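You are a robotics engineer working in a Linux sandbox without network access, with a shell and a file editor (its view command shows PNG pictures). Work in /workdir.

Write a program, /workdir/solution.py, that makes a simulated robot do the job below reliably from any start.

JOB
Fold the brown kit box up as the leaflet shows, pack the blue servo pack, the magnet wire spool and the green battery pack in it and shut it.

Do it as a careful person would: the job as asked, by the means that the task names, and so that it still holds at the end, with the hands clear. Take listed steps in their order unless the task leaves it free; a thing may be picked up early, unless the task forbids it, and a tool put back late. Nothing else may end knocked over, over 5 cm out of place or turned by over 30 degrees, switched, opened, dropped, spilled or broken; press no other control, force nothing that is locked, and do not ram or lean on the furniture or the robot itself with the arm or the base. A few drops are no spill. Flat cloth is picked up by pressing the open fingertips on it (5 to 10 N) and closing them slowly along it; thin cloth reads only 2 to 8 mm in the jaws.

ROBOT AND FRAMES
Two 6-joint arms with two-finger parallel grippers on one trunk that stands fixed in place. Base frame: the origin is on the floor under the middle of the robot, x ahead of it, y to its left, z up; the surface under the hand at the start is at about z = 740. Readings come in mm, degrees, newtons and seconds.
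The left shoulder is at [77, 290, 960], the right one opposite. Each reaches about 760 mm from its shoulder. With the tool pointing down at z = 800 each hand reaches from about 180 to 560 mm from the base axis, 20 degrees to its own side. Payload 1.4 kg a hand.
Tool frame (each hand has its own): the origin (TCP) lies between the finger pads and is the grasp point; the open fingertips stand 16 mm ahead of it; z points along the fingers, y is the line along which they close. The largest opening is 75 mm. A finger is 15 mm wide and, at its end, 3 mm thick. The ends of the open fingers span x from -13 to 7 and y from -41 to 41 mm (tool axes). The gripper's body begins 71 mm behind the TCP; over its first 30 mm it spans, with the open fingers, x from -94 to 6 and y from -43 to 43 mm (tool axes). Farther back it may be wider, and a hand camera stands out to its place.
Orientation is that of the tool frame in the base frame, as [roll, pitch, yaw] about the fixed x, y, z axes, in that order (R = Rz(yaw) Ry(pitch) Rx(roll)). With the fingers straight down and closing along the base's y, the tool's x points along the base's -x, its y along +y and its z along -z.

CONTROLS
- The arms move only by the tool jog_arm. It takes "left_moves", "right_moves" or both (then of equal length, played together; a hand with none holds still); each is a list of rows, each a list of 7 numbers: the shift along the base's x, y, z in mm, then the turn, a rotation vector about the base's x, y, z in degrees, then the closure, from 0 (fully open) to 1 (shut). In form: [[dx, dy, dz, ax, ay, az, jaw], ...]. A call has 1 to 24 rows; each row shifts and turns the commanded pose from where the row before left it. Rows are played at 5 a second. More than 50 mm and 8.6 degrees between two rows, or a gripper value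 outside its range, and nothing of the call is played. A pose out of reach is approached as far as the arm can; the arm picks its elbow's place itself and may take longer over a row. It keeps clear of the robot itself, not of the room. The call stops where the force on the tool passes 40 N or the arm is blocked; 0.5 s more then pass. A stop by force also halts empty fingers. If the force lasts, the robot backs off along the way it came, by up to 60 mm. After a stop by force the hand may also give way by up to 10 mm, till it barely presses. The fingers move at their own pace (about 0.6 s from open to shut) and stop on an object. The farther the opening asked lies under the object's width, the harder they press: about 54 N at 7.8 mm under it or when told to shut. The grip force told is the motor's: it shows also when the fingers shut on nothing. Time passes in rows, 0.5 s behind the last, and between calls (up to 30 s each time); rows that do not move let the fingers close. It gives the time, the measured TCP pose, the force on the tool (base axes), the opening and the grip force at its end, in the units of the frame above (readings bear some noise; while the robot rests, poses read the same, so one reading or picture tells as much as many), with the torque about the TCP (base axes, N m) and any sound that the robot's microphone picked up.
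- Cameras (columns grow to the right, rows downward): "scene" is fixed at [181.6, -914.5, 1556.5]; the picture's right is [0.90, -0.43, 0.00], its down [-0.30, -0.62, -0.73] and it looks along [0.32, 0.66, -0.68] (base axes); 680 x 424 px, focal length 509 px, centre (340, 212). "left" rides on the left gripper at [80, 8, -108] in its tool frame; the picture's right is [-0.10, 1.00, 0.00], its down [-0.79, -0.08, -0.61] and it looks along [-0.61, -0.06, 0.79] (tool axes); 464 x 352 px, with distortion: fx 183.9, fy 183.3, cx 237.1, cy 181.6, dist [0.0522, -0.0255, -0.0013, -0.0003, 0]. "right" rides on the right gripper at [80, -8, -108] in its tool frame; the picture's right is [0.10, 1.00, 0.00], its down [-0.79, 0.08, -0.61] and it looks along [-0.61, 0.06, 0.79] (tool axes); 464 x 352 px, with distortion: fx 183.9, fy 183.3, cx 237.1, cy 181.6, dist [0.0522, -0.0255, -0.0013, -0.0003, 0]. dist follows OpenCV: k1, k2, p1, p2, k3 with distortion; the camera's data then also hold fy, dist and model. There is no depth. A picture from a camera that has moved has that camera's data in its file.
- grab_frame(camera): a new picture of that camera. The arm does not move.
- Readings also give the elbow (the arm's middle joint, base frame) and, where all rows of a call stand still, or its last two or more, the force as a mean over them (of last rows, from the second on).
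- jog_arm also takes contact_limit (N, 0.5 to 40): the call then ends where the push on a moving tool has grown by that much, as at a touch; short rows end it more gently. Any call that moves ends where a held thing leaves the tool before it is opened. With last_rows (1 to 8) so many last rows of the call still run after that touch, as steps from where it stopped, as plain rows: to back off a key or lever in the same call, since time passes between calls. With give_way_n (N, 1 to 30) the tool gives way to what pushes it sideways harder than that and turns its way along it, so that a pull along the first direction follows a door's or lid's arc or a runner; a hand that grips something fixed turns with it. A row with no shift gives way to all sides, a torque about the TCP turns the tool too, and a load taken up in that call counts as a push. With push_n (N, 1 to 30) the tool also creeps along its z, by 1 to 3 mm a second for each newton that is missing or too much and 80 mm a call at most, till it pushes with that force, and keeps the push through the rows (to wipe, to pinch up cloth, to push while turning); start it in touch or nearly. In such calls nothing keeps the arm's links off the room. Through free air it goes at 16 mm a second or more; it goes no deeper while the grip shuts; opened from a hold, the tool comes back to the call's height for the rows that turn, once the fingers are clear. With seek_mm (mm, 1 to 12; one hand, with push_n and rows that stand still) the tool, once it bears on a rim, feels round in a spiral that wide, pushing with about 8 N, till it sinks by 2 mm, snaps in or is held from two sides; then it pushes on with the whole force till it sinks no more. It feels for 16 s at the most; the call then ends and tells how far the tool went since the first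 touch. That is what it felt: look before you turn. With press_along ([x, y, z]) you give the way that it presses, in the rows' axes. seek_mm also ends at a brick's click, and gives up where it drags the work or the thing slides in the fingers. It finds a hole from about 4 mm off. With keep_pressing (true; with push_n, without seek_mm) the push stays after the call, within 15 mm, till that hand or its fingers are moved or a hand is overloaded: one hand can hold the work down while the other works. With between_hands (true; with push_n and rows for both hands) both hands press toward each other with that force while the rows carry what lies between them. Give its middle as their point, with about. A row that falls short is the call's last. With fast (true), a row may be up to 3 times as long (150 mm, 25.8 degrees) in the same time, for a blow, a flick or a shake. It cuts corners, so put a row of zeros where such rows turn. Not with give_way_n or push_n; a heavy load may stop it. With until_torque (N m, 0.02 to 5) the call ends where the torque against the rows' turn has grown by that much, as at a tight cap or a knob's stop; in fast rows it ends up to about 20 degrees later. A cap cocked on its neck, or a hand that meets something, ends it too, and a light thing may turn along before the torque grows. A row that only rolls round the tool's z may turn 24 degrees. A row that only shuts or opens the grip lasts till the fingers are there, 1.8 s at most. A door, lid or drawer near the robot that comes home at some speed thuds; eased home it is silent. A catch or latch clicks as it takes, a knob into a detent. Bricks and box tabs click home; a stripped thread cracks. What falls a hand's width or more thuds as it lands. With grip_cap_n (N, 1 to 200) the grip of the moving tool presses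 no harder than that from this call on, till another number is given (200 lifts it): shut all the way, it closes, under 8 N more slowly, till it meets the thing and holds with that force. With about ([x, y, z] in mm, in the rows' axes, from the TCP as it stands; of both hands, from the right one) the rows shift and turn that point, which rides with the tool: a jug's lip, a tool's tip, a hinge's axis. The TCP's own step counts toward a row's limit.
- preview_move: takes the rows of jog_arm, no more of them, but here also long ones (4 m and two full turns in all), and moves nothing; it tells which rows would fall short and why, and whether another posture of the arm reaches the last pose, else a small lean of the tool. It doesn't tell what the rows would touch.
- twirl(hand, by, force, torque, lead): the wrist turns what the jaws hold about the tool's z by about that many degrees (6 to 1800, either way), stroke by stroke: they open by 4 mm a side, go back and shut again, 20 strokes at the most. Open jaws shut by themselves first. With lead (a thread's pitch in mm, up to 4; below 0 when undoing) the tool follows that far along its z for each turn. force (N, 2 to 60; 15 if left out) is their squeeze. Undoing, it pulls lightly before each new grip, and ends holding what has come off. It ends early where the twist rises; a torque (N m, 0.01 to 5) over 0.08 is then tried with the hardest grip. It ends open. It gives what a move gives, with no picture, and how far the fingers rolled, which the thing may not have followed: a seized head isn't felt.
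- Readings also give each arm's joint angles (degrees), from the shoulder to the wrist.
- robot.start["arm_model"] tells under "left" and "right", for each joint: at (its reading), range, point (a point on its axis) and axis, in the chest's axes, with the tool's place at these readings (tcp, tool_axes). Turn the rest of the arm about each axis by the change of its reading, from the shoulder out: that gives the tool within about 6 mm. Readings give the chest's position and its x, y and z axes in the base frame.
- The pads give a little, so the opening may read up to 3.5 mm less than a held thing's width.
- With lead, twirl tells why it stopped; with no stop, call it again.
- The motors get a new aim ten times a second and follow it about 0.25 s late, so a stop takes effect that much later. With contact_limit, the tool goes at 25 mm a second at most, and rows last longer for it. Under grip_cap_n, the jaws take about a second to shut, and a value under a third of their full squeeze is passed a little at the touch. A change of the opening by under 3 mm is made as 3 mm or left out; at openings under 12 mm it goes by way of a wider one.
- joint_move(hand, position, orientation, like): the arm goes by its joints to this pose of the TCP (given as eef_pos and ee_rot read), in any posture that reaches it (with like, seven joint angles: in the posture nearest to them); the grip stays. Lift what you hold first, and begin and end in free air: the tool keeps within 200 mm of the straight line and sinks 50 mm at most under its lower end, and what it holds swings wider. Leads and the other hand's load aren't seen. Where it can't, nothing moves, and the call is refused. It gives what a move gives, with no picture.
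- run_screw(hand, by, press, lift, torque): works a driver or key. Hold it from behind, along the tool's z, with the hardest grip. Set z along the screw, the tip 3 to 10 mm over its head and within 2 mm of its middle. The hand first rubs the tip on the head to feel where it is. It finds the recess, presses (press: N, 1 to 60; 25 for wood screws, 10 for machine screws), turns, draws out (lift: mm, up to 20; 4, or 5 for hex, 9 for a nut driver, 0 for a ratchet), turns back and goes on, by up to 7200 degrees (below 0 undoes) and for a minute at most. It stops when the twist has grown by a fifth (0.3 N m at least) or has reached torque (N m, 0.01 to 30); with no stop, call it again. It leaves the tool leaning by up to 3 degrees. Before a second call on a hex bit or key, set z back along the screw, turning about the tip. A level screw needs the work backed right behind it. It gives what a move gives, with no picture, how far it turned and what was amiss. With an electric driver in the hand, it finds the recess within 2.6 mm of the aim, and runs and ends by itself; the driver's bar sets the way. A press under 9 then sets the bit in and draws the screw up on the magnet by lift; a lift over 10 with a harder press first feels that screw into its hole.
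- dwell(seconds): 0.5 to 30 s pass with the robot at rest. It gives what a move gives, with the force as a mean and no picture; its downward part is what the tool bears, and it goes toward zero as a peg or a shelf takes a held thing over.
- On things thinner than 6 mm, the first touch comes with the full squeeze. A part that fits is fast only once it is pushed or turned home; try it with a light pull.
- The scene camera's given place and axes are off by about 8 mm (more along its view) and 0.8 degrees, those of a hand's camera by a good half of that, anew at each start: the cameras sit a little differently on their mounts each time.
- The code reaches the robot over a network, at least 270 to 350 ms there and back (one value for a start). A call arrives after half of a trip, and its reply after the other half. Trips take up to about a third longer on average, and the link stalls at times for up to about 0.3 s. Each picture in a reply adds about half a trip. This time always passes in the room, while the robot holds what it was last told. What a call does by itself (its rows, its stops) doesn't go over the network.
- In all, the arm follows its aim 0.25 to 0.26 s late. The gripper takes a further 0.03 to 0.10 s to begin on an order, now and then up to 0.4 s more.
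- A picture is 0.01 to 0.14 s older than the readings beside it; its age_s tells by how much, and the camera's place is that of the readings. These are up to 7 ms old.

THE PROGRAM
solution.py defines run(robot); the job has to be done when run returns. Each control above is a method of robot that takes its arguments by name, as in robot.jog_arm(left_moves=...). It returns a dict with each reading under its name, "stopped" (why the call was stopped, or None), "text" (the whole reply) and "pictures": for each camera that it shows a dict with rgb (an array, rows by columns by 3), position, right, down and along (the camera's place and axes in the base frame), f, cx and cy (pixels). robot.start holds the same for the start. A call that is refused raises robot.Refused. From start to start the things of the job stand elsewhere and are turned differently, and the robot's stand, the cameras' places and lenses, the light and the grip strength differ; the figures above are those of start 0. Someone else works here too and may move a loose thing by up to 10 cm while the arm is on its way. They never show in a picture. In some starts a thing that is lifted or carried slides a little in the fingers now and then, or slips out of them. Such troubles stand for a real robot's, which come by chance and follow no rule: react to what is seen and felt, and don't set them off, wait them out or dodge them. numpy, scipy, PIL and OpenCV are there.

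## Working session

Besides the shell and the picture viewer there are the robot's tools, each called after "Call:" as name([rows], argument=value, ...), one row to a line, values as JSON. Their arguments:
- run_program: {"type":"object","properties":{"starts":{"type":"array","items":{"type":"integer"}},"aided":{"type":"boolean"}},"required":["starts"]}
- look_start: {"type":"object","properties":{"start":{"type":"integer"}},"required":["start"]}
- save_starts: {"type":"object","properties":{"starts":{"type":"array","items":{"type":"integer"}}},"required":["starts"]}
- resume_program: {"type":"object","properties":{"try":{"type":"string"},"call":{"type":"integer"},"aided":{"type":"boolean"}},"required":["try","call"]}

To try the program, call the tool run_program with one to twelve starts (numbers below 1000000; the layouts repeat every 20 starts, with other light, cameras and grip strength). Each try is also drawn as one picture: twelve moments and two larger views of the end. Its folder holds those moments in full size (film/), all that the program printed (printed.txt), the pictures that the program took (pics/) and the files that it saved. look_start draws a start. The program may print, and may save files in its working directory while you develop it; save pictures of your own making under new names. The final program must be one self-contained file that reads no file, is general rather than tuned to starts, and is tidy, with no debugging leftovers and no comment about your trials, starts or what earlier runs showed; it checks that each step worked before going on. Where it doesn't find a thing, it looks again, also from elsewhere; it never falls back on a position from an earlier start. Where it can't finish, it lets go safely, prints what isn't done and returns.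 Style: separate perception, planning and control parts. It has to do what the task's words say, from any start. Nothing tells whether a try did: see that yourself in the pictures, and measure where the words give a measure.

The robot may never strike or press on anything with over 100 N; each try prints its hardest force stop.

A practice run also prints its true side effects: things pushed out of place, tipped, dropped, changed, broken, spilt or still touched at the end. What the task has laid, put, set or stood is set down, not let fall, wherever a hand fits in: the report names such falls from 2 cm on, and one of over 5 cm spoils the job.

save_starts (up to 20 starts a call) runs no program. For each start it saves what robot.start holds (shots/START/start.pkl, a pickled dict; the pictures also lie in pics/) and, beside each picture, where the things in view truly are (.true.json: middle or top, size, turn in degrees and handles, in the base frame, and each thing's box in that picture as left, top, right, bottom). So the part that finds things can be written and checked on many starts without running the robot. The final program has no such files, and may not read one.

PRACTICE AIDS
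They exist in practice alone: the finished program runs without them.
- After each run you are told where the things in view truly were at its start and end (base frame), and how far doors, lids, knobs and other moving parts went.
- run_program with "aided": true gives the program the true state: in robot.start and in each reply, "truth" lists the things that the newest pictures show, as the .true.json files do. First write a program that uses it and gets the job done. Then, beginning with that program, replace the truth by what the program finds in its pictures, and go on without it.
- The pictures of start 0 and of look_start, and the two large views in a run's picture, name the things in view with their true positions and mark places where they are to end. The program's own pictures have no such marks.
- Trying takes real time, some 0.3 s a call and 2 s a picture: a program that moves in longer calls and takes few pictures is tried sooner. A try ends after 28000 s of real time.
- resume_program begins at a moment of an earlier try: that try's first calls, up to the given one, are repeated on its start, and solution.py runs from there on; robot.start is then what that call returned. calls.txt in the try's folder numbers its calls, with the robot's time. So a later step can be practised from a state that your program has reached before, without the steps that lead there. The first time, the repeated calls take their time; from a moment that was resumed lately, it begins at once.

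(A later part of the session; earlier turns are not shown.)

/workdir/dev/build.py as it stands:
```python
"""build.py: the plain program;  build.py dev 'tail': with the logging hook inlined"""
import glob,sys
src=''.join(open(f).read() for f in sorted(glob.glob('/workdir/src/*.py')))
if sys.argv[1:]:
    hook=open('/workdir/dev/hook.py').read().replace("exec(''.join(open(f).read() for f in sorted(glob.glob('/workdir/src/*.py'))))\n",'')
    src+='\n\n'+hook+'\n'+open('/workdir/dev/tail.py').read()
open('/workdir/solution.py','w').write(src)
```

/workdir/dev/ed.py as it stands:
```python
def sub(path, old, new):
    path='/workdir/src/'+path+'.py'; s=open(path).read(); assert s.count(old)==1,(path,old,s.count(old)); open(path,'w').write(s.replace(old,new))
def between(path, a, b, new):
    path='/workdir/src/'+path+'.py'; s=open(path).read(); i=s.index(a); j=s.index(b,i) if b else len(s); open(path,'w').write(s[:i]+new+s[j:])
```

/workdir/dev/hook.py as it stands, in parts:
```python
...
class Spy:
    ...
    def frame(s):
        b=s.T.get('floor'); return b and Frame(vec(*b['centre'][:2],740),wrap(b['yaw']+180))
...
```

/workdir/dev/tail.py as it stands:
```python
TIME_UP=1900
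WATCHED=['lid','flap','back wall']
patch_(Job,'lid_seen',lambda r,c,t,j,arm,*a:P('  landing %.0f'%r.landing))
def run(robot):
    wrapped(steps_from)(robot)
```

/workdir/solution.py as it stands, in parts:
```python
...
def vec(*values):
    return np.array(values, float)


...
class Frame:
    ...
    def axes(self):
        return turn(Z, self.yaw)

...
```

```bash
cd /workdir; cat src/f1_ctrl.py src/f2_hands.py
```

```text
# =====================================================================================================
# Control: soft arms that are steered by a place and a force
# =====================================================================================================

SHORTFALL_LIMIT = 15.0


class Stopped(Exception):
    """The robot ended a move early or could not follow it."""


class Arm:
    """Collects the rows of one arm.  Places, axes and forces are given in self.frame, the box frame as this
    arm's own camera last saw it.  The aim is set off from the goal by what friction and the force take."""

    def __init__(self, rig, chain):
        self.rig, self.chain, self.hand, self.nominal = rig, chain, chain.hand, Chain(chain.hand)
        self.frame, self.point, self.gap = BASE, FINGERTIP, FULL_GAP
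        self.load = NOTHING
        self.lag_up, self.lag_down = JOINT_FRICTION.copy(), -JOINT_FRICTION
        self.take_up()
        self.unsure = True

    def take_up(self, command=None):
        """Start anew from the measured pose.  The command is the robot's commanded pose, in its own reckoning."""
        self.q = self.read_joints()
        self.position, self.axes = self.chain.tcp(self.q)
        self.command = command or read_pose(self.rig.reading, self.hand)
        self.lag = self.nominal.joints(*self.command) - self.q
        self.force, self.torque, self.rows, self.unsure = ZERO, ZERO, [], False
        self.aim = (*self.command, self.closure)

    def read_joints(self):
        return self.nominal.joints(*read_pose(self.rig.reading, self.hand))

    def measured(self):
        return self.chain.tcp(self.read_joints())

    @property
    def balls(self):
        return self.chain.balls(self.q)

    @property
    def outlines(self):
        """Its balls as the arm is meant to stand, as it stands and as it is aimed."""
        return self.chain.balls(np.stack([self.q, self.read_joints(), self.nominal.joints(*self.command)])[:, None])

    @property
    def tip(self):
        position, axes = self.measured()
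        return self.frame.from_base(position + axes @ self.point)

    @property
    def attitude(self):
        return self.frame.axes.T @ self.measured()[1]

    @property
    def goal(self):
        return self.frame.from_base(self.position + self.axes @ self.point)

    @property
    def width(self):
        return self.rig.reading[self.hand + "_gripper_width"]

    @property
    def closure(self):
        return 1.0 if len(self.load) else np.clip(1 - self.gap / FULL_GAP, 0, 1)

    @property
    def felt(self):
        return self.frame.axes.T @ vec(*self.rig.reading[self.hand + "_contact_force"])

    def move(self, place=None, axes=None, force=None, gap=None, point=None, torque=None, rows=None, step=25.0):
        """Take the working point straight to a place while all else (the torque is in N mm) changes evenly."""
        start = (self.position + self.axes @ self.point, self.force, self.torque, self.point, self.gap)
        end = (None if place is None else self.frame.to_base(place), None if force is None else self.frame.axes @ force,
               None if torque is None else self.frame.axes @ torque, point, gap)
        change = [0 * a if b is None else b - a for a, b in zip(start, end)]
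        axes0, spin = self.axes, ZERO if axes is None else turn_of(self.frame.axes @ axes @ self.axes.T)
        rows = rows or int(np.ceil(max(norm(change[0]) / step, norm(spin) / 6, norm(change[1]) / 8, 1)))
        for share in np.arange(1, rows + 1) / rows:
            place, self.force, self.torque, self.point, self.gap = (a + share * b for a, b in zip(start, change))
            self.axes = turn(spin, share) @ axes0
            self.position = place - self.axes @ self.point
            self.add_row(self.chain.joints(self.position, self.axes))
        return self

    def go(self, pose, **options):
        return self.move(pose.place, pose.axes, **{"force": pose.push, "gap": pose.gap, "point": pose.point, **options})

    def jaws(self, gap):
        """From the next row on, ask for this opening."""
        self.gap = float(np.clip(gap, 0, FULL_GAP))
        return self

    def shift(self, way, **options):
        return self.move(self.goal + way, **options)

    def glide(self, route):
        """Pass through postures at an even pace."""
        route = np.vstack([self.q, route])
        steps = np.maximum(norm(np.diff(self.chain.tcp(route)[0], axis=0)) / 32, np.abs(np.diff(route, axis=0)).max(-1) / 7.5)
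        way = np.r_[0, np.cumsum(steps + 1e-6)]
        for along in np.linspace(0, way[-1], int(way[-1]) + 2)[1:]:
            self.add_row(vec(*[np.interp(along, way, joint) for joint in route.T]))
        self.position, self.axes = self.chain.tcp(self.q)
        return self

    def wait(self, rows):
        return self.move(rows=rows)

    def add_row(self, q):
        self.lag = np.clip(self.lag + 6 * (q - self.q), self.lag_down, self.lag_up)
        self.q = q
        push = self.chain.deflection(q, self.position + self.axes @ self.point, self.force, self.torque)
        lead = norm(self.chain.tcp(q + self.lag + push)[0] - self.chain.tcp(q)[0])
        self.aim = (*self.nominal.tcp(q + self.lag + push * min(1, MOST_LEAD / (lead + 1))), self.closure)
        self.rows.append(self.aim)

    def learn_friction(self):
        """After a free move, fit the allowance for friction and sag to where the joints came to rest.  A greater miss
        than they can cause means that the robot's command isn't what it is taken to be."""
        self.unsure = norm(self.tip - self.goal) > SHORTFALL_LIMIT
        if self.unsure:
            return
        lag = self.q + self.lag - self.read_joints()
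        up, down = self.lag >= self.lag_up - 1e-6, self.lag <= self.lag_down + 1e-6
        miss = np.clip(np.where(up, lag - self.lag_up, np.where(down, lag - self.lag_down, 0)), -1, 1)
        self.lag_down = self.lag_down + np.where(down, 0.7, 0.25) * miss
        self.lag_up = np.maximum(self.lag_up + np.where(up, 0.7, 0.25) * miss, self.lag_down + 0.2)


class Rig:
    """The two arms and their link to the robot."""

    def __init__(self, robot, chains):
        self.robot, self.reading, self.clicks = robot, robot.start, 0
        self.arms = {hand: Arm(self, chain) for hand, chain in chains.items()}

    def __getitem__(self, hand):
        return self.arms[hand]

    def call(self, control, **arguments):
        try:
            self.reading = control(**arguments)
        except self.robot.Refused as refusal:
            for arm in self.arms.values():
                arm.unsure = True
            raise Stopped(str(refusal)) from refusal
        self.clicks += str(self.reading.get("heard")).count("click")

    def play(self, settle=False, **options):
        """Send the collected rows; with settle, the arms end at rest in free air."""
        arms = [arm for arm in self.arms.values() if arm.rows]
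        count = max([len(arm.rows) + 2 * settle for arm in arms], default=0)
        aims = [{arm.hand: arm.rows[min(k, len(arm.rows) - 1)] for arm in arms} for k in range(count)]
        for arm in arms:
            arm.rows = []
        while aims:
            moves, reached = self.cut_rows(aims)
            self.call(self.robot.jog_arm, **{hand + "_moves": rows for hand, rows in moves.items()}, **options)
            aims = self.after_stop(aims, reached) if self.reading["stopped"] else aims[reached[-1] + 1:]
            for arm in arms:
                self.check_reach(arm)
        for arm in arms:
            if settle and not arm.force.any() and not arm.unsure:
                arm.learn_friction()

    def after_stop(self, aims, reached):
        """A stop sets the commands of both arms back to where they stand.  Card that slips along the fingers makes
        the robot stop as if it had lost a thing; for that case, this gives the aims that are still to be sent."""
        stop = self.reading["stopped"]
        if "left the tool" not in stop or any(len(arm.load) for arm in self.arms.values()):
            for arm in self.arms.values():
                arm.take_up()
            raise Stopped(stop)
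        for arm in self.arms.values():
            arm.command = read_pose(self.reading, arm.hand)
        row = re.search(r"row (\d+)", stop)
        standing = {hand: arm.aim for hand, arm in self.arms.items()}
        return [{**standing, **aim} for aim in aims[reached[int(row.group(1)) - 1 if row else -1]:]]

    def cut_rows(self, aims):
        """The rows of one call, and for each row the number of the aim that it leads to."""
        moves, reached = {hand: [] for hand in aims[0]}, []
        for k, aim in enumerate(aims):
            steps = {hand: (position - self[hand].command[0], turn_of(axes @ self[hand].command[1].T), closure)
                     for hand, (position, axes, closure) in aim.items()}
            parts = int(np.ceil(max(1, *[max(norm(way) / 49, norm(spin) / 8.5) for way, spin, _ in steps.values()])))
            if len(reached) + parts > 24:
                break
            reached += [k] * parts
            for hand, (way, spin, closure) in steps.items():
                moves[hand] += [[float(v) for v in (*way / parts, *spin / parts, closure)]] * parts
                self[hand].command = aim[hand][:2]
        return moves, reached

    def check_reach(self, arm):
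        notes = [str(note) for key, note in self.reading.items() if key.startswith(arm.hand + " hand out of reach")]
        if notes:
            arm.unsure = True
            if max(map(float, re.findall(r"short by ([\d.]+) mm", notes[0])), default=0) > SHORTFALL_LIMIT:
                raise Stopped("the %s hand fell short: %s" % (arm.hand, notes[0]))

    def pin_command(self, arm):
        """Make the robot's commanded pose known again; the arm has to be in free air."""
        position, axes = read_pose(self.reading, arm.hand)
        position = position + 5 * Z
        orientation = Rotation.from_matrix(axes).as_euler("xyz", degrees=True)
        self.call(self.robot.joint_move, hand=arm.hand, position=position.tolist(), orientation=orientation.tolist())
        arm.take_up((position, axes))

    def travel(self, arm, pose, slabs):
        """Carry a hand through free air to a pose in its frame, over the slabs and around the other arm."""
        if arm.unsure:
            self.pin_command(arm)
        goal, reach = arm.chain.solve(*pose.tool(arm.frame))
        site = Site({arm.hand: arm.chain}, arm.frame, slabs)
        outline = np.vstack([finger_outline(pose.gap), arm.load])
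        route = plan_route(site, arm.hand, arm.q, goal, self[other_hand(arm.hand)].balls, outline)
        if reach < LEAST_ROOM - 10 or route is None:
            raise Stopped("the %s hand finds no way to its place" % arm.hand)
        arm.point, arm.gap = pose.point, pose.gap
        arm.glide(route)
        self.play(settle=True)
        if arm.unsure:
            self.pin_command(arm)
            arm.glide(goal)
            self.play(settle=True)


# =====================================================================================================
# Control: strokes on the card and on the parts.  Each begins and ends with the hand in the air above them.
# =====================================================================================================

PRESS, INWARD = 17.0, 4.5
NO_CAP = 200


class Hands:
    def __init__(self, rig):
        self.rig = rig

    def press_down(self, arm, pose):
        arm.go(pose.raised(22)).move(pose.place, step=10).move(force=pose.push)
        self.rig.play()

    def withdraw(self, arm):
        arm.move(force=ZERO, torque=ZERO).shift(max(HOVER - arm.goal[2], 10) * Z)
        self.rig.play()

    def let_go(self, arm):
        """Open the jaws a little, wherever they are, and draw them up out of the work; a stretched arm is drawn in
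        and a leaning hand set more upright."""
        arm.take_up(None if arm.unsure else arm.command)
        inward = arm.frame.axes.T @ (SHOULDER[arm.hand] - arm.position)
        inward *= np.clip(15 - arm.chain.solve(arm.position, arm.axes)[1], 0, 30) / norm(inward)
        arm.jaws(arm.width + 16).wait(3).shift(inward / 3 - 20 * arm.attitude[:, 2], step=10)
        upright = turn(np.cross(Z, arm.attitude[:, 2]), 35) @ arm.attitude
        arm.shift(inward + np.clip(HOVER + 15 - arm.goal[2], 20, 80) * Z, axes=upright, step=15)
        self.rig.play(grip_cap_n=NO_CAP)

    def plant(self, arm, pinch, values):
        """Set the inner fingertip down, and again with an allowance if it comes to stand too far off its spot; by a
        low flap, the outer one is set on the table.  Gives how far inside the crease it is aimed and stands."""
        c, (start, lean, gap), aim = pinch.crease, pinch.first, pinch.inside
        wide = min(gap + CARD * sin(start) + 10, FULL_GAP)
        for attempt in range(3):
            landing = c.pose(*values, aim, lean - 2 * pinch.low, wide)
            arm.go(landing.raised(max(arm.goal[2], 12))).go(landing.raised(12)).go(landing, step=6).wait(1)
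            arm.move(force=-PRESS * Z, torque=6 * pinch.low * wide * c.along, rows=3)
            self.rig.play(grip_cap_n=16)
            inside = (c.spot - arm.tip) @ c.out
            if abs(inside - pinch.inside) < 4.5 or attempt == 2:
                return aim, float(np.clip(inside, pinch.inside - 6, pinch.inside + 6))
            aim += np.clip(0.8 * (pinch.inside - inside), -12, 12)
            arm.move(force=ZERO, torque=ZERO, rows=2)

    def pinch_up(self, arm, pinch, values):
        def at(lean, gap, force=None):
            return c.pose(*values, aim, lean + slope * (1 - lean / 60), gap, force)

        rig, c = self.rig, pinch.crease
        aim, inside = self.plant(arm, pinch, values)
        pinch, push = Pinch(c, pinch.first[0], inside), -PRESS * Z - INWARD * c.out
        _, lean, gap = pinch.first
        slope = np.degrees(np.arcsin(arm.attitude[2, 1])) * np.sign(arm.attitude[:, 1] @ c.out) - lean
        arm.move(axes=at(lean, gap).axes, force=push, torque=5.5 * pinch.low * gap * c.along, rows=1)
        arm.jaws(gap - 6).move(point=at(lean, gap).point, rows=4)
        rig.play()
        arm.move(torque=-330 * c.along, rows=1)
        for _, lean, gap in pinch.lifting:
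            arm.go(at(lean, gap, push), gap=max(gap - 12, 0), rows=1)
        arm.wait(1)
        rig.play(grip_cap_n=c.light_grip)
        if pinch.bending:
            for _, lean, gap in pinch.bending:
                arm.go(at(lean, gap, -(PRESS + 4) * Z - 6.5 * c.out), gap=min(gap - 2, arm.gap), rows=1)
            arm.wait(8)
            rig.play(grip_cap_n=c.firm_grip)
        gap = min(inside + max(c.length * cos(pinch.rest), 0) + 14, FULL_GAP)
        arm.go(at(lean * 0.8, max(arm.width + 7, gap - 15), -9 * Z), torque=ZERO, rows=3)
        arm.go(at(6, gap).raised(8), rows=5).go(at(0, gap).raised(HOVER))
        rig.play(settle=True, grip_cap_n=NO_CAP)

    def tow(self, arm, tow, values):
        rig, frame = self.rig, arm.frame
        goal = Frame(tow.goal.origin + (frame.origin - tow.start.origin) * Z, tow.goal.yaw)
        astride = tow.grip(*values, False)
        arm.go(astride.raised(HOVER)).go(astride, step=14).go(tow.grip(*values), rows=3).wait(3)
        rig.play(grip_cap_n=22)
        for share in np.linspace(0, 1, int(frame.apart(goal) / 10) + 3)[1:]:
            arm.frame = frame.toward(goal, share)
            arm.go(tow.grip(*values), rows=1)
        arm.wait(1)
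        rig.play()
        arm.shift(np.clip(arm.goal - arm.tip, -8, 8) * vec(1, 1, 0), rows=2).wait(2).go(astride, rows=3).wait(1).go(astride.raised(HOVER))
        rig.play(settle=True, grip_cap_n=22)
        return goal

    def straighten_ear(self, arm, ear, values, wall, start):
        """Push an ear that is splayed outward back in, with the shut fingers."""
        beside, *path = [ear.pose(*values, angle, wall, 0, 36) for angle in (*np.arange(start - 34, 36, 9), 20, 0, -20)]
        arm.go(beside.raised(HOVER)).wait(2).go(beside, step=14)
        for pose in path:
            arm.go(pose)
        arm.go(path[-1].raised(HOVER))
        self.rig.play(settle=True, grip_cap_n=NO_CAP)

    def fold_ear(self, arm, ear, values, wall, start):
        """Take an ear between the fingers, turn it far past square, and bring it back.  Tells whether it stayed
        between them."""
        def at(angle, wall=86.0, gap=0.0):
            return ear.pose(*values, angle, wall, gap)

        rig, astride, angle = self.rig, ear.astride(*values, start, wall), max(float(values[1]), start)
        arm.go(astride.raised(60)).go(astride, step=14)
        arm.go(at((start + angle) / 2, 86, astride.gap / 3), rows=2).go(at(angle), rows=2).wait(3)
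        rig.play(grip_cap_n=25)
        if arm.width > CARD / 3:
            for angle in np.linspace(angle, EAR_OVERFOLD, int((EAR_OVERFOLD - angle) / 7.5) + 2)[1:]:
                arm.go(at(angle), rows=1)
            arm.wait(4)
            for angle in np.linspace(EAR_OVERFOLD, 90, 10)[1:]:
                arm.go(at(angle), rows=1)
            rig.play()
        held = arm.width > CARD / 3
        arm.go(at(angle, 85, 26), rows=2).wait(1).go(at(angle, 87, 26).raised(HOVER))
        rig.play(settle=True, grip_cap_n=NO_CAP)
        return held

    def follow(self, arm, poses, most_miss=np.inf, **options):
        """Pass through poses against springy card, adding to their force what it takes to keep up with them.  Tells
        whether the hand got through."""
        extra = ZERO
        for pose in poses:
            for _ in range(3):
                arm.go(pose, force=pose.push + extra, rows=2)
                self.rig.play(**options)
                miss = (pose.place - arm.tip) * vec(0, 1, 1)
                extra = np.clip(extra + 0.09 * miss, (0, -4, -8), (0, 3.5, 3.5))
                if norm(miss) < 8:
                    break
            if norm(miss) > most_miss:
                return False
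        return True

    def peel_front(self, arm, stroke, values):
        """Bend the flat front wall up by the inner wall's edge, far enough for that to stay off the table.  The
        fingertip slides up to the edge as its push on the table is eased."""
        landing, touching = stroke.ready(values), stroke.pose(values, 0)
        arm.go(landing.raised(14)).go(landing, step=6).move(force=-4 * Z, rows=2)
        arm.go(touching, force=touching.push - 10 * Z, rows=4).go(touching, force=touching.push - 2 * Z, rows=8)
        self.rig.play(grip_cap_n=NO_CAP)
        for pose in stroke.path(values):
            arm.go(pose, rows=1)
        arm.wait(2).go(stroke.pose(values, 32, 20), step=12).go(stroke.pose(values, 24, 30).raised(HOVER))
        self.rig.play(settle=True)

    def raise_front(self, arm, stroke, values):
        beside = stroke.ready(values)
        arm.go(beside.raised(beside.place[2] + 20)).go(beside, step=8)
        self.follow(arm, stroke.path(values), grip_cap_n=20)
        for wall in (76, 64, 52, 40):
            arm.go(stroke.pose(values, wall, (90 - wall) / 3), rows=1)
        arm.shift(35 * Z)
        self.rig.play(settle=True, grip_cap_n=NO_CAP)

    def hook_front(self, arm, stroke, values):
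        """Tells whether the inner wall was between the fingers."""
        rig, last = self.rig, stroke.astride(values)
        arm.go(stroke.ready(values)).go(last, step=10).move(gap=0, rows=3).wait(3)
        rig.play(grip_cap_n=26)
        held = arm.width > CARD / 3
        if held:
            for pose in stroke.path(values):
                arm.go(pose, torque=-20 * pose.push[2] * X, rows=1)
            arm.wait(4)
            rig.play()
            last = stroke.pose(values, 22, 88, 42)
            arm.go(last, gap=0, torque=ZERO, rows=10)
        arm.go(last, rows=3).wait(1).go(last.backed(45), step=15)
        rig.play(settle=True, grip_cap_n=26)
        return held

    def tuck_front(self, arm, stroke, values):
        """Tells whether the tabs were heard to click into their slots."""
        rig, clicks, path = self.rig, self.rig.clicks, stroke.path(values)
        arm.go(stroke.ready(values), step=12)
        self.follow(arm, path, grip_cap_n=30)
        for force in (32, 30, 28):
            if self.squeeze_front(arm, path[-1]):
                self.press_home(arm, stroke, values, force)
            if rig.clicks > clicks or not 2 * CARD < arm.width < 7 * CARD:
                break
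            arm.go(path[-1], gap=14, rows=8)
        arm.jaws(40).move(force=ZERO, rows=2)
        for pose in stroke.parting(values):
            arm.go(pose, step=15)
        rig.play(settle=True, grip_cap_n=NO_CAP)
        return rig.clicks > clicks

    def squeeze_front(self, arm, pose):
        """Squeeze the inner wall against the ear and the front wall; if it drags, from deeper down and harder.  Tells
        whether the three are between the jaws."""
        for grip in (30, 45, NO_CAP):
            arm.jaws(0).wait(3)
            self.rig.play(grip_cap_n=grip)
            if arm.width < 3.6 * CARD or grip == NO_CAP:
                return 2 * CARD < arm.width < 5 * CARD
            arm.jaws(arm.width + 4).go(pose, gap=arm.gap, force=pose.push - 4 * Z, rows=4)

    def press_home(self, arm, stroke, values, force):
        """Bear down on the ridge with the hand's heel.  The tabs click home as the jaws ease their hold.  If the robot
        ends this push as that of a blocked arm, a lighter one follows."""
        for push in (force, force - 6):
            arm.go(stroke.pressing(values, 0), rows=8).go(stroke.pressing(values, push), rows=9).wait(3).jaws(14).wait(4)
            with suppress(Stopped):
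                return self.rig.play(grip_cap_n=8)

    def lift_lid(self, arm, stroke, values):
        """Lift the lid by its flap, far enough for it to stay off the table."""
        rig, astride = self.rig, stroke.astride(values)
        arm.go(astride, step=14).go(stroke.pose(values, stroke.start, 0), force=ZERO, rows=5).wait(3)
        rig.play(grip_cap_n=22)
        arm.go(stroke.pose(values, stroke.start, stroke.lean), rows=6).wait(3)
        rig.play()
        for angle in np.arange(stroke.end, stroke.start, -4)[::-1]:
            arm.go(stroke.pose(values, angle, stroke.lean), rows=1)
        arm.wait(2)
        for angle in np.arange(stroke.end, 21, -6):
            arm.go(stroke.pose(values, angle, np.clip(angle - 30, 0, stroke.lean)), force=ZERO, rows=1)
        rig.play()
        arm.jaws(60).wait(3).shift(50 * Z)
        rig.play(settle=True, grip_cap_n=NO_CAP)

    def push_lid(self, arm, stroke, values):
        arm.go(stroke.ready(values), step=15)
        for pose in stroke.path(values):
            arm.go(pose, step=14)
        self.rig.play(grip_cap_n=NO_CAP)

    def raise_lid(self, arm, stroke, values):
        """Push the back wall square, and let it come back slowly."""
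        self.push_lid(arm, stroke, values)
        for angle in np.arange(stroke.end, 46, -7):
            arm.go(stroke.pose(values, angle), force=ZERO)
        clear = stroke.pose(values, 46, 20)
        arm.go(clear).go(clear.backed(70))
        self.rig.play(settle=True)

    def lower_lid(self, arm, stroke, values):
        self.push_lid(arm, stroke, values)
        self.follow(arm, stroke.lowering(values), 24)

    def draw_flap(self, arm, stroke, values, overlap):
        """Tells whether the lid came down as far as it should."""
        return self.follow(arm, stroke.drawing(values, overlap), 24, grip_cap_n=12)

    def tuck_flap(self, arm, stroke, values, overlap, way):
        """Stand the flap on the front wall, and squeeze it so far inward."""
        arm.go(stroke.squeezing(values, overlap, way), gap=arm.gap, rows=5).wait(1)
        arm.go(stroke.squeezing(values, overlap, way), rows=2).wait(5)
        self.rig.play(grip_cap_n=18)

    def press_lid(self, arm, stroke, values):
        arm.go(stroke.pressing(values, 175, 4), rows=6).go(stroke.pressing(values, 180, 5), rows=3).move(force=Y - 10 * Z).wait(3)
        self.rig.play()

    def leave_lid(self, arm, stroke, values):
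        arm.move(force=ZERO).shift(12 * Z).shift(50 * Z).go(stroke.pose(values, 100, 10))
        self.rig.play(settle=True, grip_cap_n=NO_CAP)

    def descend(self, arm, pose):
        """Lower the hand to a pose, with an allowance for how far it is off just above the parts."""
        arm.go(pose.raised(max(arm.goal[2], 34))).go(pose.raised(34), step=18).wait(1)
        self.rig.play()
        arm.move(pose.place + np.clip(arm.goal - arm.tip, -9, 9), step=7).move(force=-1.5 * Z).wait(2)
        self.rig.play()

    def pick_up(self, arm, part, pose, span):
        """Gives the tool's pose at the grip if the part is in the jaws; the arm's frame is the part's."""
        rig, sink = self.rig, (pose.gap - span) / 2 * abs(pose.axes[2, 1])
        self.descend(arm, pose)
        if arm.tip[2] < pose.place[2] + 11:
            arm.jaws(0).shift(-sink * Z, force=ZERO, rows=4).wait(3)
            rig.play(grip_cap_n=45)
        if not span - 6 < arm.width < span + 4 or arm.gap:
            arm.jaws(pose.gap).wait(3).go(pose.raised(HOVER))
            rig.play(settle=True)
            return None
        grip = arm.measured()
        arm.load = (part.outline()[0] - pose.place) @ pose.axes + pose.point
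        arm.shift(20 * Z, step=10)
        rig.play()
        return grip

    def set_down(self, arm, pose):
        self.descend(arm, pose)
        if arm.tip[2] > pose.place[2] + 13:
            arm.go(pose.raised(HOVER), step=18)
            self.rig.play()
            raise Stopped("the part has come down on something")
        arm.load = NOTHING
        arm.jaws(pose.gap + 8).move(force=ZERO).wait(3).shift((HOVER + 10 - arm.goal[2]) * Z, step=18)
        self.rig.play(settle=True)
```

```bash
cd /workdir; grep -n "felt" dev/*.py src/*.py | head; python - <<'E'
exec(open('dev/ed.py').read())
sub('f1_ctrl','''    @property
    def felt(self):
        return self.frame.axes.T @ vec(*self.rig.reading[self.hand + "_contact_force"])

''','')
E
python dev/build.py; python -c "
import solution; print(solution.run)"; grep -c felt solution.py; sed -n 1,30p solution.py
```

```text
dev/hook.py:66:        for x in arms: P('    %s g%s e%s F%s w%.0f/%.0f'%(x.hand[0],x.goal.round(0),(x.tip-x.goal).round(0),x.felt.round(0),x.width,x.gap),truth(WATCHED))
dev/hook.py:113:patch_(Hands,'plant',lambda r,n,t,h,arm,p,v:P('  plant want %.0f aim %.0f got %.0f n%d F%s'%(p.inside,*r,SPY.n-n,arm.felt.round(0))),lambda *a:SPY.n)
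src/f1_ctrl.py:71:    def felt(self):
<function run at 0x7fe553c800e0>
0
"""Fold the kit box, pack the three parts in it and shut it.

Units are mm, degrees and newtons.  The box frame has its origin on the table under the middle of the box's
floor; its x points to the far side wall and its y to the front (the wall that is rolled over).
"""
import re
from contextlib import suppress
from dataclasses import dataclass, field
from functools import reduce

import cv2
import numpy as np
from scipy.optimize import least_squares
from scipy.spatial.transform import Rotation

# =====================================================================================================
# Geometry
# =====================================================================================================

TABLE_Z = 740.0
X, Y, Z = np.eye(3)
ZERO = np.zeros(3)
DOWN = np.diag([-1.0, 1.0, -1.0])


class Failed(Exception):
    """A step of the job could not be done."""


def vec(*values):
```

```bash
cd /workdir; python - <<'E'
s=open('dev/hook.py').read()
s=s.replace("x.felt.round(0)","felt_(x).round(0)").replace("arm.felt.round(0)","felt_(arm).round(0)")
s='''def felt_(a): return a.frame.axes.T @ vec(*a.rig.reading[a.hand + "_contact_force"])\n'''+s
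open('dev/hook.py','w').write(s)
E
head -5 dev/hook.py; cp solution.py old/solution_088.py; md5sum solution.py
```

```text
def felt_(a): return a.frame.axes.T @ vec(*a.rig.reading[a.hand + "_contact_force"])
"""development wrapper: builds the program from src/, logs, and compares with the truth"""
import sys,glob,pickle,time,traceback
exec(''.join(open(f).read() for f in sorted(glob.glob('/workdir/src/*.py'))))
np.set_printoptions(precision=1,suppress=True,linewidth=220)
2124fa5c2f7f175019b401739a5abe81  solution.py
```

Call:
run_program(starts=[104,105,107,108,109,110,111,116,117,102,113,114])

```text
start 104: the program ran to its end; ended at 1200 s after 501 calls; force stops 0; side effects: none; picture: runs/088_start104/film.png
truly, at the start (base frame, mm): brown kit box middle [281.0, -13.0, 741.0], turned -177.0 degrees; blue servo pack middle [539.0, 60.0, 752.0], turned -81.0 degrees; brown kit box inside top [281.0, -15.0, 743.0], turned -177.0 degrees; magnet wire spool middle [549.0, -86.0, 751.0], turned -148.0 degrees; green battery pack middle [519.0, -194.0, 751.0], turned -91.0 degrees; brown kit box wall top middle [274.0, 114.0, 741.0], turned to -0.0 degrees (shut 90.0, open 0.0); brown kit box front wall middle [276.0, 86.0, 741.0], turned to -0.0 degrees (shut 90.0, open 0.0); brown kit box inner wall middle [273.0, 141.0, 741.0], turned to 0.0 degrees (shut 90.0, open 0.0); brown kit box left front ear middle [384.0, 93.0, 741.0], turned to -0.0 degrees (shut 90.0, open 0.0); brown kit box left side middle [390.0, -7.0, 741.0], turned to -0.0 degrees (shut 90.0, open 0.0); brown kit box right front ear middle [167.0, 81.0, 741.0], turned to -0.0 degrees (shut 90.0, open 0.0); red t-shirt middle [295.0, 301.0, 775.0], its own corners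 (two of the hem, then the upper outer ends) [[250.0, 296.0, 743.0], [290.0, 289.0, 741.0], [341.0, 229.0, 741.0], [275.0, 403.0, 741.0]], the middle of its top edge [349.0, 316.0, 747.0], 20% lying open; brown kit box lid middle [292.0, -206.0, 741.0], turned to 0.0 degrees (shut 90.0, open 0.0); brown kit box back wall middle [287.0, -112.0, 741.0], turned to -0.0 degrees (shut 90.0, open 0.0); brown kit box right side middle [173.0, -19.0, 741.0], turned to -0.0 degrees (shut 90.0, open 0.0); brown kit box right lid wing middle [194.0, -215.0, 741.0], turned to 0.0 degrees (shut 90.0, open 0.0)
truly, at the end (base frame, mm): brown kit box middle [333.0, -34.0, 741.0], turned -165.0 degrees; blue servo pack middle [309.0, -66.0, 755.0], turned 14.0 degrees; brown kit box inside top [334.0, -36.0, 743.0], turned -165.0 degrees; red t-shirt middle [295.0, 301.0, 775.0], its own corners (two of the hem, then the upper outer ends) [[250.0, 296.0, 743.0], [290.0, 289.0, 741.0], [341.0, 229.0, 741.0], [275.0, 403.0, 741.0]], the middle of its top edge [349.0, 316.0, 747.0], 20% lying open; folded blue t-shirt middle [347.0, -456.0, 771.0], turned -88.0 degrees; folded blue t-shirt middle [350.0, -452.0, 750.0], turned -91.0 degrees; brown kit box right back ear middle [297.0, -118.0, 766.0], turned to 89.5 degrees (shut 90.0, open 0.0); brown kit box back wall middle [353.0, -107.0, 766.0], turned to 87.6 degrees (shut 90.0, open 0.0); green t-shirt middle [553.0, 314.0, 775.0], its own corners (two of the hem, then the upper outer ends) [[598.0, 320.0, 743.0], [558.0, 327.0, 741.0], [507.0, 387.0, 741.0], [573.0, 213.0, 741.0]], the middle of its top edge [499.0, 300.0, 747.0], 20% lying open; brown kit box left back ear middle [407.0, -88.0, 766.0], turned to 89.5 degrees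 (shut 90.0, open 0.0); brown kit box right lid wing middle [260.0, -59.0, 769.0], turned to 96.9 degrees (shut 90.0, open 0.0); brown kit box right side middle [252.0, -56.0, 766.0], turned to 89.7 degrees (shut 90.0, open 0.0); brown kit box lid middle [335.0, -41.0, 787.0], turned to 95.1 degrees (shut 90.0, open 0.0); brown kit box wall top middle [314.0, 35.0, 791.0], turned to 76.6 degrees (shut 90.0, open 0.0); brown kit box front wall middle [314.0, 38.0, 766.0], turned to 89.6 degrees (shut 90.0, open 0.0); brown kit box inner wall middle [315.0, 31.0, 768.0], turned to 102.3 degrees (shut 90.0, open 0.0)
truly, parts that move: brown kit box wall top turns from 90 (shut) to 0 (open) degrees: -0 at the start, -0.5 to 83.9 on the way, 76.6 at the end; brown kit box front wall turns from 90 (shut) to 0 (open) degrees: -0 at the start, -1.2 to 90.7 on the way, 89.6 at the end; brown kit box inner wall turns from 90 (shut) to 0 (open) degrees: 0 at the start, -0.1 to 139.1 on the way, 102.3 at the end; brown kit box left front ear turns from 90 (shut) to 0 (open) degrees: -0 at the start, -29.1 to 145.6 on the way, 89.6 at the end; brown kit box left side turns from 90 (shut) to 0 (open) degrees: -0 at the start, -0 to 149.2 on the way, 89.7 at the end; brown kit box right front ear turns from 90 (shut) to 0 (open) degrees: -0 at the start, -29.5 to 157.2 on the way, 89.6 at the end; brown kit box lid turns from 90 (shut) to 0 (open) degrees: 0 at the start, -0.2 to 95.1 on the way, 95.1 at the end; brown kit box back wall turns from 90 (shut) to 0 (open) degrees: -0 at the start, -0.9 to 90.5 on the way, 87.6 at the end

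start 105: the program ran to its end; ended at 1204 s after 489 calls; force stops 0; side effects: none; picture: runs/088_start105/film.png
truly, at the start (base frame, mm): brown kit box middle [342.0, 29.0, 741.0], turned 172.0 degrees; blue servo pack middle [600.0, 102.0, 752.0], turned -121.0 degrees; brown kit box inside top [342.0, 27.0, 743.0], turned 172.0 degrees; magnet wire spool middle [595.0, -19.0, 751.0], turned -27.0 degrees; green battery pack middle [569.0, -162.0, 751.0], turned 154.0 degrees; brown kit box front wall middle [357.0, 127.0, 741.0], turned to -0.0 degrees (shut 90.0, open 0.0); brown kit box right front ear middle [249.0, 144.0, 741.0], turned to -0.0 degrees (shut 90.0, open 0.0); brown kit box wall top middle [361.0, 155.0, 741.0], turned to -0.0 degrees (shut 90.0, open 0.0); brown kit box inner wall middle [365.0, 182.0, 741.0], turned to 0.0 degrees (shut 90.0, open 0.0); brown kit box right side middle [235.0, 45.0, 741.0], turned to -0.0 degrees (shut 90.0, open 0.0); brown kit box right back ear middle [220.0, -53.0, 741.0], turned to 0.0 degrees (shut 90.0, open 0.0); brown kit box right lid wing middle [216.0, -151.0, 741.0], turned to 0.0 degrees (shut 90.0, open 0.0); brown kit box back wall middle [328.0, -70.0, 741.0], turned to -0.0 degrees (shut 90.0, open 0.0); brown kit box lid middle [314.0, -162.0, 741.0], turned to 0.0 degrees (shut 90.0, open 0.0); brown kit box left front ear middle [464.0, 112.0, 741.0], turned to -0.0 degrees (shut 90.0, open 0.0); brown kit box left side middle [450.0, 13.0, 741.0], turned to -0.0 degrees (shut 90.0, open 0.0)
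truly, at the end (base frame, mm): brown kit box middle [332.0, -76.0, 741.0], turned -179.0 degrees; blue servo pack middle [302.0, -101.0, 755.0], turned 177.0 degrees; brown kit box inside top [332.0, -78.0, 743.0], turned -179.0 degrees; magnet wire spool middle [367.0, -74.0, 754.0], turned -61.0 degrees; green battery pack middle [298.0, -49.0, 754.0], turned -178.0 degrees; red t-shirt middle [345.0, 352.0, 775.0], its own corners (two of the hem, then the upper outer ends) [[299.0, 346.0, 743.0], [340.0, 339.0, 741.0], [391.0, 280.0, 741.0], [325.0, 454.0, 741.0]], the middle of its top edge [398.0, 366.0, 747.0], 20% lying open; folded blue t-shirt middle [396.0, -400.0, 771.0], turned -89.0 degrees; folded blue t-shirt middle [399.0, -396.0, 750.0], turned -91.0 degrees; brown kit box right back ear middle [277.0, -148.0, 766.0], turned to 89.4 degrees (shut 90.0, open 0.0); brown kit box back wall middle [333.0, -152.0, 766.0], turned to 87.7 degrees (shut 90.0, open 0.0); brown kit box left back ear middle [390.0, -146.0, 766.0], turned to 89.9 degrees (shut 90.0, open 0.0); brown kit box lid middle [333.0, -83.0, 787.0], turned to 94.9 degrees (shut 90.0, open 0.0); brown kit box right lid wing middle [255.0, -82.0, 769.0], turned to 95.2 degrees (shut 90.0, open 0.0); brown kit box right side middle [248.0, -77.0, 766.0], turned to 90.0 degrees (shut 90.0, open 0.0); brown kit box left lid wing middle [410.0, -80.0, 769.0], turned to 96.3 degrees (shut 90.0, open 0.0); brown kit box left side middle [417.0, -75.0, 766.0], turned to 89.6 degrees (shut 90.0, open 0.0)
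truly, parts that move: brown kit box front wall turns from 90 (shut) to 0 (open) degrees: -0 at the start, -2.6 to 90.6 on the way, 89.4 at the end; brown kit box right front ear turns from 90 (shut) to 0 (open) degrees: -0 at the start, -29.2 to 156.4 on the way, 89.6 at the end; brown kit box wall top turns from 90 (shut) to 0 (open) degrees: -0 at the start, -0.3 to 82.1 on the way, 81.2 at the end; brown kit box inner wall turns from 90 (shut) to 0 (open) degrees: 0 at the start, 0 to 137.6 on the way, 97.9 at the end; brown kit box right side turns from 90 (shut) to 0 (open) degrees: -0 at the start, -0 to 149.2 on the way, 90 at the end; brown kit box right back ear turns from 90 (shut) to 0 (open) degrees: 0 at the start, -29.5 to 157.4 on the way, 89.4 at the end; brown kit box right lid wing turns from 90 (shut) to 0 (open) degrees: 0 at the start, 0 to 169.9 on the way, 95.2 at the end; brown kit box back wall turns from 90 (shut) to 0 (open) degrees: -0 at the start, -1.6 to 90.5 on the way, 87.7 at the end

start 107: the program ran to its end; ended at 1011 s after 424 calls; force stops 0; side effects: none; picture: runs/088_start107/film.png
truly, at the start (base frame, mm): brown kit box middle [335.0, -9.0, 741.0], turned -175.0 degrees; blue servo pack middle [527.0, 30.0, 752.0], turned 91.0 degrees; brown kit box inside top [335.0, -10.0, 743.0], turned -175.0 degrees; magnet wire spool middle [554.0, -98.0, 751.0], turned -24.0 degrees; green battery pack middle [541.0, -191.0, 751.0], turned 165.0 degrees; brown kit box lid middle [353.0, -201.0, 741.0], turned to 0.0 degrees (shut 90.0, open 0.0); brown kit box front wall middle [326.0, 90.0, 741.0], turned to -0.0 degrees (shut 90.0, open 0.0); brown kit box wall top middle [323.0, 118.0,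 741.0], turned to -0.0 degrees (shut 90.0, open 0.0); brown kit box back wall middle [345.0, -107.0, 741.0], turned to -0.0 degrees (shut 90.0, open 0.0); brown kit box inner wall middle [321.0, 145.0, 741.0], turned to 0.0 degrees (shut 90.0, open 0.0); brown kit box left lid wing middle [451.0, -195.0, 741.0], turned to 0.0 degrees (shut 90.0, open 0.0); brown kit box right lid wing middle [256.0, -213.0, 741.0], turned to 0.0 degrees (shut 90.0, open 0.0); brown kit box right front ear middle [218.0, 81.0, 741.0], turned to -0.0 degrees (shut 90.0, open 0.0); brown kit box lid flap middle [362.0, -290.0, 741.0], turned to 0.0 degrees (shut 90.0, open 0.0); brown kit box left front ear middle [434.0, 102.0, 741.0], turned to -0.0 degrees (shut 90.0, open 0.0); brown kit box left back ear middle [452.0, -97.0, 741.0], turned to 0.0 degrees (shut 90.0, open 0.0)
truly, at the end (base frame, mm): brown kit box middle [347.0, -63.0, 741.0], turned 180.0 degrees; blue servo pack middle [314.0, -92.0, 755.0], turned -1.0 degrees; brown kit box inside top [347.0, -65.0, 743.0], turned 180.0 degrees; magnet wire spool middle [379.0, -62.0, 754.0], turned -34.0 degrees; red t-shirt middle [295.0, 302.0, 775.0], its own corners (two of the hem, then the upper outer ends) [[249.0, 296.0, 743.0], [290.0, 289.0, 741.0], [341.0, 229.0, 741.0], [275.0, 403.0, 741.0]], the middle of its top edge [349.0, 316.0, 747.0], 21% lying open; folded blue t-shirt middle [346.0, -450.0, 771.0], turned -89.0 degrees; folded blue t-shirt middle [349.0, -446.0, 750.0], turned -91.0 degrees; brown kit box right back ear middle [291.0, -135.0, 766.0], turned to 89.5 degrees (shut 90.0, open 0.0); brown kit box back wall middle [347.0, -139.0, 766.0], turned to 87.6 degrees (shut 90.0, open 0.0); brown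 kit box left back ear middle [404.0, -135.0, 766.0], turned to 89.5 degrees (shut 90.0, open 0.0); green t-shirt middle [553.0, 314.0, 775.0], its own corners (two of the hem, then the upper outer ends) [[598.0, 320.0, 743.0], [558.0, 327.0, 741.0], [507.0, 387.0, 741.0], [573.0, 213.0, 741.0]], the middle of its top edge [499.0, 300.0, 747.0], 20% lying open; brown kit box lid middle [347.0, -70.0, 787.0], turned to 95.0 degrees (shut 90.0, open 0.0); brown kit box right lid wing middle [269.0, -68.0, 769.0], turned to 93.4 degrees (shut 90.0, open 0.0); brown kit box right side middle [264.0, -63.0, 766.0], turned to 90.3 degrees (shut 90.0, open 0.0); brown kit box left lid wing middle [425.0, -68.0, 769.0], turned to 96.5 degrees (shut 90.0, open 0.0); brown kit box left side middle [432.0, -63.0, 766.0], turned to 89.7 degrees (shut 90.0, open 0.0)
truly, parts that move: brown kit box lid turns from 90 (shut) to 0 (open) degrees: 0 at the start, -0.2 to 95 on the way, 95 at the end; brown kit box front wall turns from 90 (shut) to 0 (open) degrees: -0 at the start, -1.1 to 90.7 on the way, 89.4 at the end; brown kit box wall top turns from 90 (shut) to 0 (open) degrees: -0 at the start, -2.4 to 90 on the way, 87.9 at the end; brown kit box back wall turns from 90 (shut) to 0 (open) degrees: -0 at the start, -3.1 to 90.5 on the way, 87.6 at the end; brown kit box inner wall turns from 90 (shut) to 0 (open) degrees: 0 at the start, 0 to 136.8 on the way, 91.3 at the end; brown kit box left lid wing turns from 90 (shut) to 0 (open) degrees: 0 at the start, 0 to 172 on the way, 96.5 at the end; brown kit box right lid wing turns from 90 (shut) to 0 (open) degrees: 0 at the start, 0 to 165.9 on the way, 93.4 at the end; brown kit box right front ear turns from 90 (shut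) to 0 (open) degrees: -0 at the start, -29.9 to 156.4 on the way, 89.6 at the end

start 108: the program ran to its end; ended at 685 s after 266 calls; force stops 1, the hardest at 42 N; side effects: none; picture: runs/088_start108/film.png
truly, at the start (base frame, mm): brown kit box middle [340.0, 105.0, 741.0], turned -176.0 degrees; blue servo pack middle [556.0, 125.0, 752.0], turned 101.0 degrees; brown kit box inside top [340.0, 104.0, 743.0], turned -176.0 degrees; magnet wire spool middle [507.0, 4.0, 751.0], turned -4.0 degrees; green battery pack middle [524.0, -105.0, 751.0], turned 173.0 degrees; brown kit box inner wall middle [328.0, 260.0, 741.0], turned to 0.0 degrees (shut 90.0, open 0.0); brown kit box wall top middle [330.0, 232.0, 741.0], turned to -0.0 degrees (shut 90.0, open 0.0); brown kit box lid middle [354.0, -87.0, 741.0], turned to 0.0 degrees (shut 90.0, open 0.0); brown kit box front wall middle [332.0, 204.0, 741.0], turned to -0.0 degrees (shut 90.0, open 0.0); brown kit box right lid wing middle [256.0, -98.0, 741.0], turned to 0.0 degrees (shut 90.0, open 0.0); brown kit box lid flap middle [361.0, -177.0, 741.0], turned to 0.0 degrees (shut 90.0, open 0.0); brown kit box left front ear middle [440.0, 214.0, 741.0], turned to -0.0 degrees (shut 90.0, open 0.0); red t-shirt middle [295.0, 402.0, 775.0], its own corners (two of the hem, then the upper outer ends) [[250.0, 396.0, 743.0], [290.0, 389.0, 741.0], [341.0, 329.0, 741.0], [275.0, 503.0, 741.0]], the middle of its top edge [349.0, 416.0, 747.0], 20% lying open; brown kit box back wall middle [347.0, 6.0, 741.0], turned to -0.0 degrees (shut 90.0, open 0.0); brown kit box right back ear middle [239.0, -1.0, 741.0], turned to 0.0 degrees (shut 90.0, open 0.0); brown kit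 box left lid wing middle [452.0, -83.0, 741.0], turned to 0.0 degrees (shut 90.0, open 0.0)
truly, at the end (base frame, mm): brown kit box middle [372.0, 113.0, 741.0], turned 168.0 degrees; blue servo pack middle [556.0, 125.0, 752.0], turned 101.0 degrees; brown kit box inside top [371.0, 112.0, 743.0], turned 168.0 degrees; magnet wire spool middle [507.0, 4.0, 751.0], turned -4.0 degrees; green battery pack middle [524.0, -105.0, 751.0], turned 173.0 degrees; folded blue t-shirt middle [346.0, -350.0, 771.0], turned -89.0 degrees; red t-shirt middle [295.0, 401.0, 775.0], its own corners (two of the hem, then the upper outer ends) [[250.0, 396.0, 743.0], [290.0, 389.0, 741.0], [342.0, 330.0, 741.0], [275.0, 503.0, 741.0]], the middle of its top edge [349.0, 416.0, 747.0], 20% lying open; folded blue t-shirt middle [349.0, -346.0, 750.0], turned -91.0 degrees; brown kit box right front ear middle [286.0, 233.0, 742.0], turned to 1.2 degrees (shut 90.0, open 0.0); brown kit box inner wall middle [403.0, 265.0, 742.0], turned to -0.0 degrees (shut 90.0, open 0.0); brown kit box wall top middle [397.0, 238.0, 742.0], turned to -0.0 degrees (shut 90.0, open 0.0); brown kit box front wall middle [392.0, 211.0, 742.0], turned to 0.1 degrees (shut 90.0, open 0.0); brown kit box lid flap middle [315.0, -164.0, 742.0], turned to 0.0 degrees (shut 90.0, open 0.0); brown kit box left front ear middle [480.0, 193.0, 766.0], turned to -8.9 degrees (shut 90.0, open 0.0); brown kit box right side middle [265.0, 135.0, 742.0], turned to 0.2 degrees (shut 90.0, open 0.0); blue tray middle [279.0, -570.0, 757.0], turned -90.0 degrees
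truly, parts that move: brown kit box inner wall turns from 90 (shut) to 0 (open) degrees: 0 at the start, 0 to 0 on the way, -0 at the end; brown kit box wall top turns from 90 (shut) to 0 (open) degrees: -0 at the start, -0.1 to -0 on the way, -0 at the end; brown kit box lid turns from 90 (shut) to 0 (open) degrees: 0 at the start, 0 to 0 on the way, 0 at the end; brown kit box front wall turns from 90 (shut) to 0 (open) degrees: -0 at the start, -0 to 0.2 on the way, 0.1 at the end; brown kit box right lid wing turns from 90 (shut) to 0 (open) degrees: 0 at the start, 0 to 0.1 on the way, 0.1 at the end; brown kit box lid flap turns from 90 (shut) to 0 (open) degrees: 0 at the start, 0 to 0 on the way, 0 at the end; brown kit box left front ear turns from 90 (shut) to 0 (open) degrees: -0 at the start, -27.9 to 0.2 on the way, -8.9 at the end; brown kit box back wall turns from 90 (shut) to 0 (open) degrees: -0 at the start, -0.4 to 0.1 on the way, 0 at the end
Not done: raising the sides, folding in the ears, rolling the front wall over, folding the lid's flap and wings, raising the back wall, packing the blue servo pack, packing the magnet wire spool, packing the green battery pack, shutting the lid.  Cause: the near side is not folded.

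start 109: the program ran to its end; ended at 1136 s after 476 calls; force stops 0; side effects: none; picture: runs/088_start109/film.png
truly, at the start (base frame, mm): brown kit box middle [501.0, 121.0, 741.0], turned 166.0 degrees; blue servo pack middle [664.0, 133.0, 752.0], turned 77.0 degrees; brown kit box inside top [501.0, 119.0, 743.0], turned 166.0 degrees; magnet wire spool middle [665.0, 46.0, 751.0], turned 168.0 degrees; green battery pack middle [646.0, -105.0, 751.0], turned 130.0 degrees; brown kit box right lid wing middle [359.0, -46.0, 741.0], turned to 0.0 degrees (shut 90.0, open 0.0); brown kit box right side middle [396.0, 147.0, 741.0], turned to -0.0 degrees (shut 90.0, open 0.0); brown kit box right front ear middle [420.0, 244.0, 741.0], turned to -0.0 degrees (shut 90.0, open 0.0); brown kit box right back ear middle [372.0, 51.0, 741.0], turned to 0.0 degrees (shut 90.0, open 0.0); brown kit box lid flap middle [434.0, -154.0, 741.0], turned to 0.0 degrees (shut 90.0, open 0.0); brown kit box lid middle [455.0, -67.0, 741.0], turned to 0.0 degrees (shut 90.0, open 0.0); red t-shirt middle [395.0, 402.0, 775.0], its own corners (two of the hem, then the upper outer ends) [[349.0, 396.0, 743.0], [390.0, 389.0, 741.0], [441.0, 330.0, 741.0], [375.0, 504.0, 741.0]], the middle of its top edge [448.0, 416.0, 747.0], 20% lying open; brown kit box back wall middle [478.0, 25.0, 741.0], turned to -0.0 degrees (shut 90.0, open 0.0); brown kit box front wall middle [525.0, 217.0, 741.0], turned to -0.0 degrees (shut 90.0, open 0.0); brown kit box wall top middle [532.0, 244.0, 741.0], turned to -0.0 degrees (shut 90.0, open 0.0); brown kit box inner wall middle [538.0, 271.0, 741.0], turned to 0.0 degrees (shut 90.0, open 0.0)
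truly, at the end (base frame, mm): brown kit box middle [349.0, -93.0, 741.0], turned 179.0 degrees; blue servo pack middle [317.0, -124.0, 755.0], turned 173.0 degrees; brown kit box inside top [349.0, -94.0, 743.0], turned 179.0 degrees; magnet wire spool middle [396.0, -93.0, 754.0], turned 98.0 degrees; red t-shirt middle [395.0, 402.0, 775.0], its own corners (two of the hem, then the upper outer ends) [[349.0, 396.0, 743.0], [390.0, 389.0, 741.0], [441.0, 330.0, 741.0], [375.0, 504.0, 741.0]], the middle of its top edge [448.0, 416.0, 747.0], 20% lying open; folded blue t-shirt middle [447.0, -360.0, 771.0], turned -91.0 degrees; folded blue t-shirt middle [449.0, -346.0, 750.0], turned -92.0 degrees; brown kit box right back ear middle [291.0, -163.0, 766.0], turned to 89.9 degrees (shut 90.0, open 0.0); brown kit box back wall middle [347.0, -168.0, 766.0], turned to 87.8 degrees (shut 90.0, open 0.0); brown kit box left back ear middle [404.0, -165.0, 766.0], turned to 89.4 degrees (shut 90.0, open 0.0); brown kit box lid middle [349.0, -100.0, 788.0], turned to 94.7 degrees (shut 90.0, open 0.0); brown kit box right lid wing middle [271.0, -96.0, 769.0], turned to 96.4 degrees (shut 90.0, open 0.0); brown kit box right side middle [265.0, -91.0, 766.0], turned to 89.6 degrees (shut 90.0, open 0.0); blue tray middle [379.0, -570.0, 757.0], turned -90.0 degrees; brown kit box left lid wing middle [427.0, -99.0, 769.0], turned to 94.7 degrees (shut 90.0, open 0.0); brown kit box left side middle [433.0, -94.0, 766.0], turned to 89.6 degrees (shut 90.0, open 0.0)
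truly, parts that move: brown kit box right lid wing turns from 90 (shut) to 0 (open) degrees: 0 at the start, 0 to 172 on the way, 96.4 at the end; brown kit box right side turns from 90 (shut) to 0 (open) degrees: -0 at the start, -0 to 148.4 on the way, 89.6 at the end; brown kit box right front ear turns from 90 (shut) to 0 (open) degrees: -0 at the start, -27.2 to 156.2 on the way, 89.6 at the end; brown kit box right back ear turns from 90 (shut) to 0 (open) degrees: 0 at the start, -27.5 to 157.7 on the way, 89.9 at the end; brown kit box lid flap turns from 90 (shut) to 0 (open) degrees: 0 at the start, 0 to 113.2 on the way, 85.1 at the end; brown kit box lid turns from 90 (shut) to 0 (open) degrees: 0 at the start, -0.5 to 94.7 on the way, 94.7 at the end; brown kit box back wall turns from 90 (shut) to 0 (open) degrees: -0 at the start, -1.4 to 90.5 on the way, 87.8 at the end; brown kit box front wall turns from 90 (shut) to 0 (open) degrees: -0 at the start, -3.7 to 90.7 on the way, 89.5 at the end

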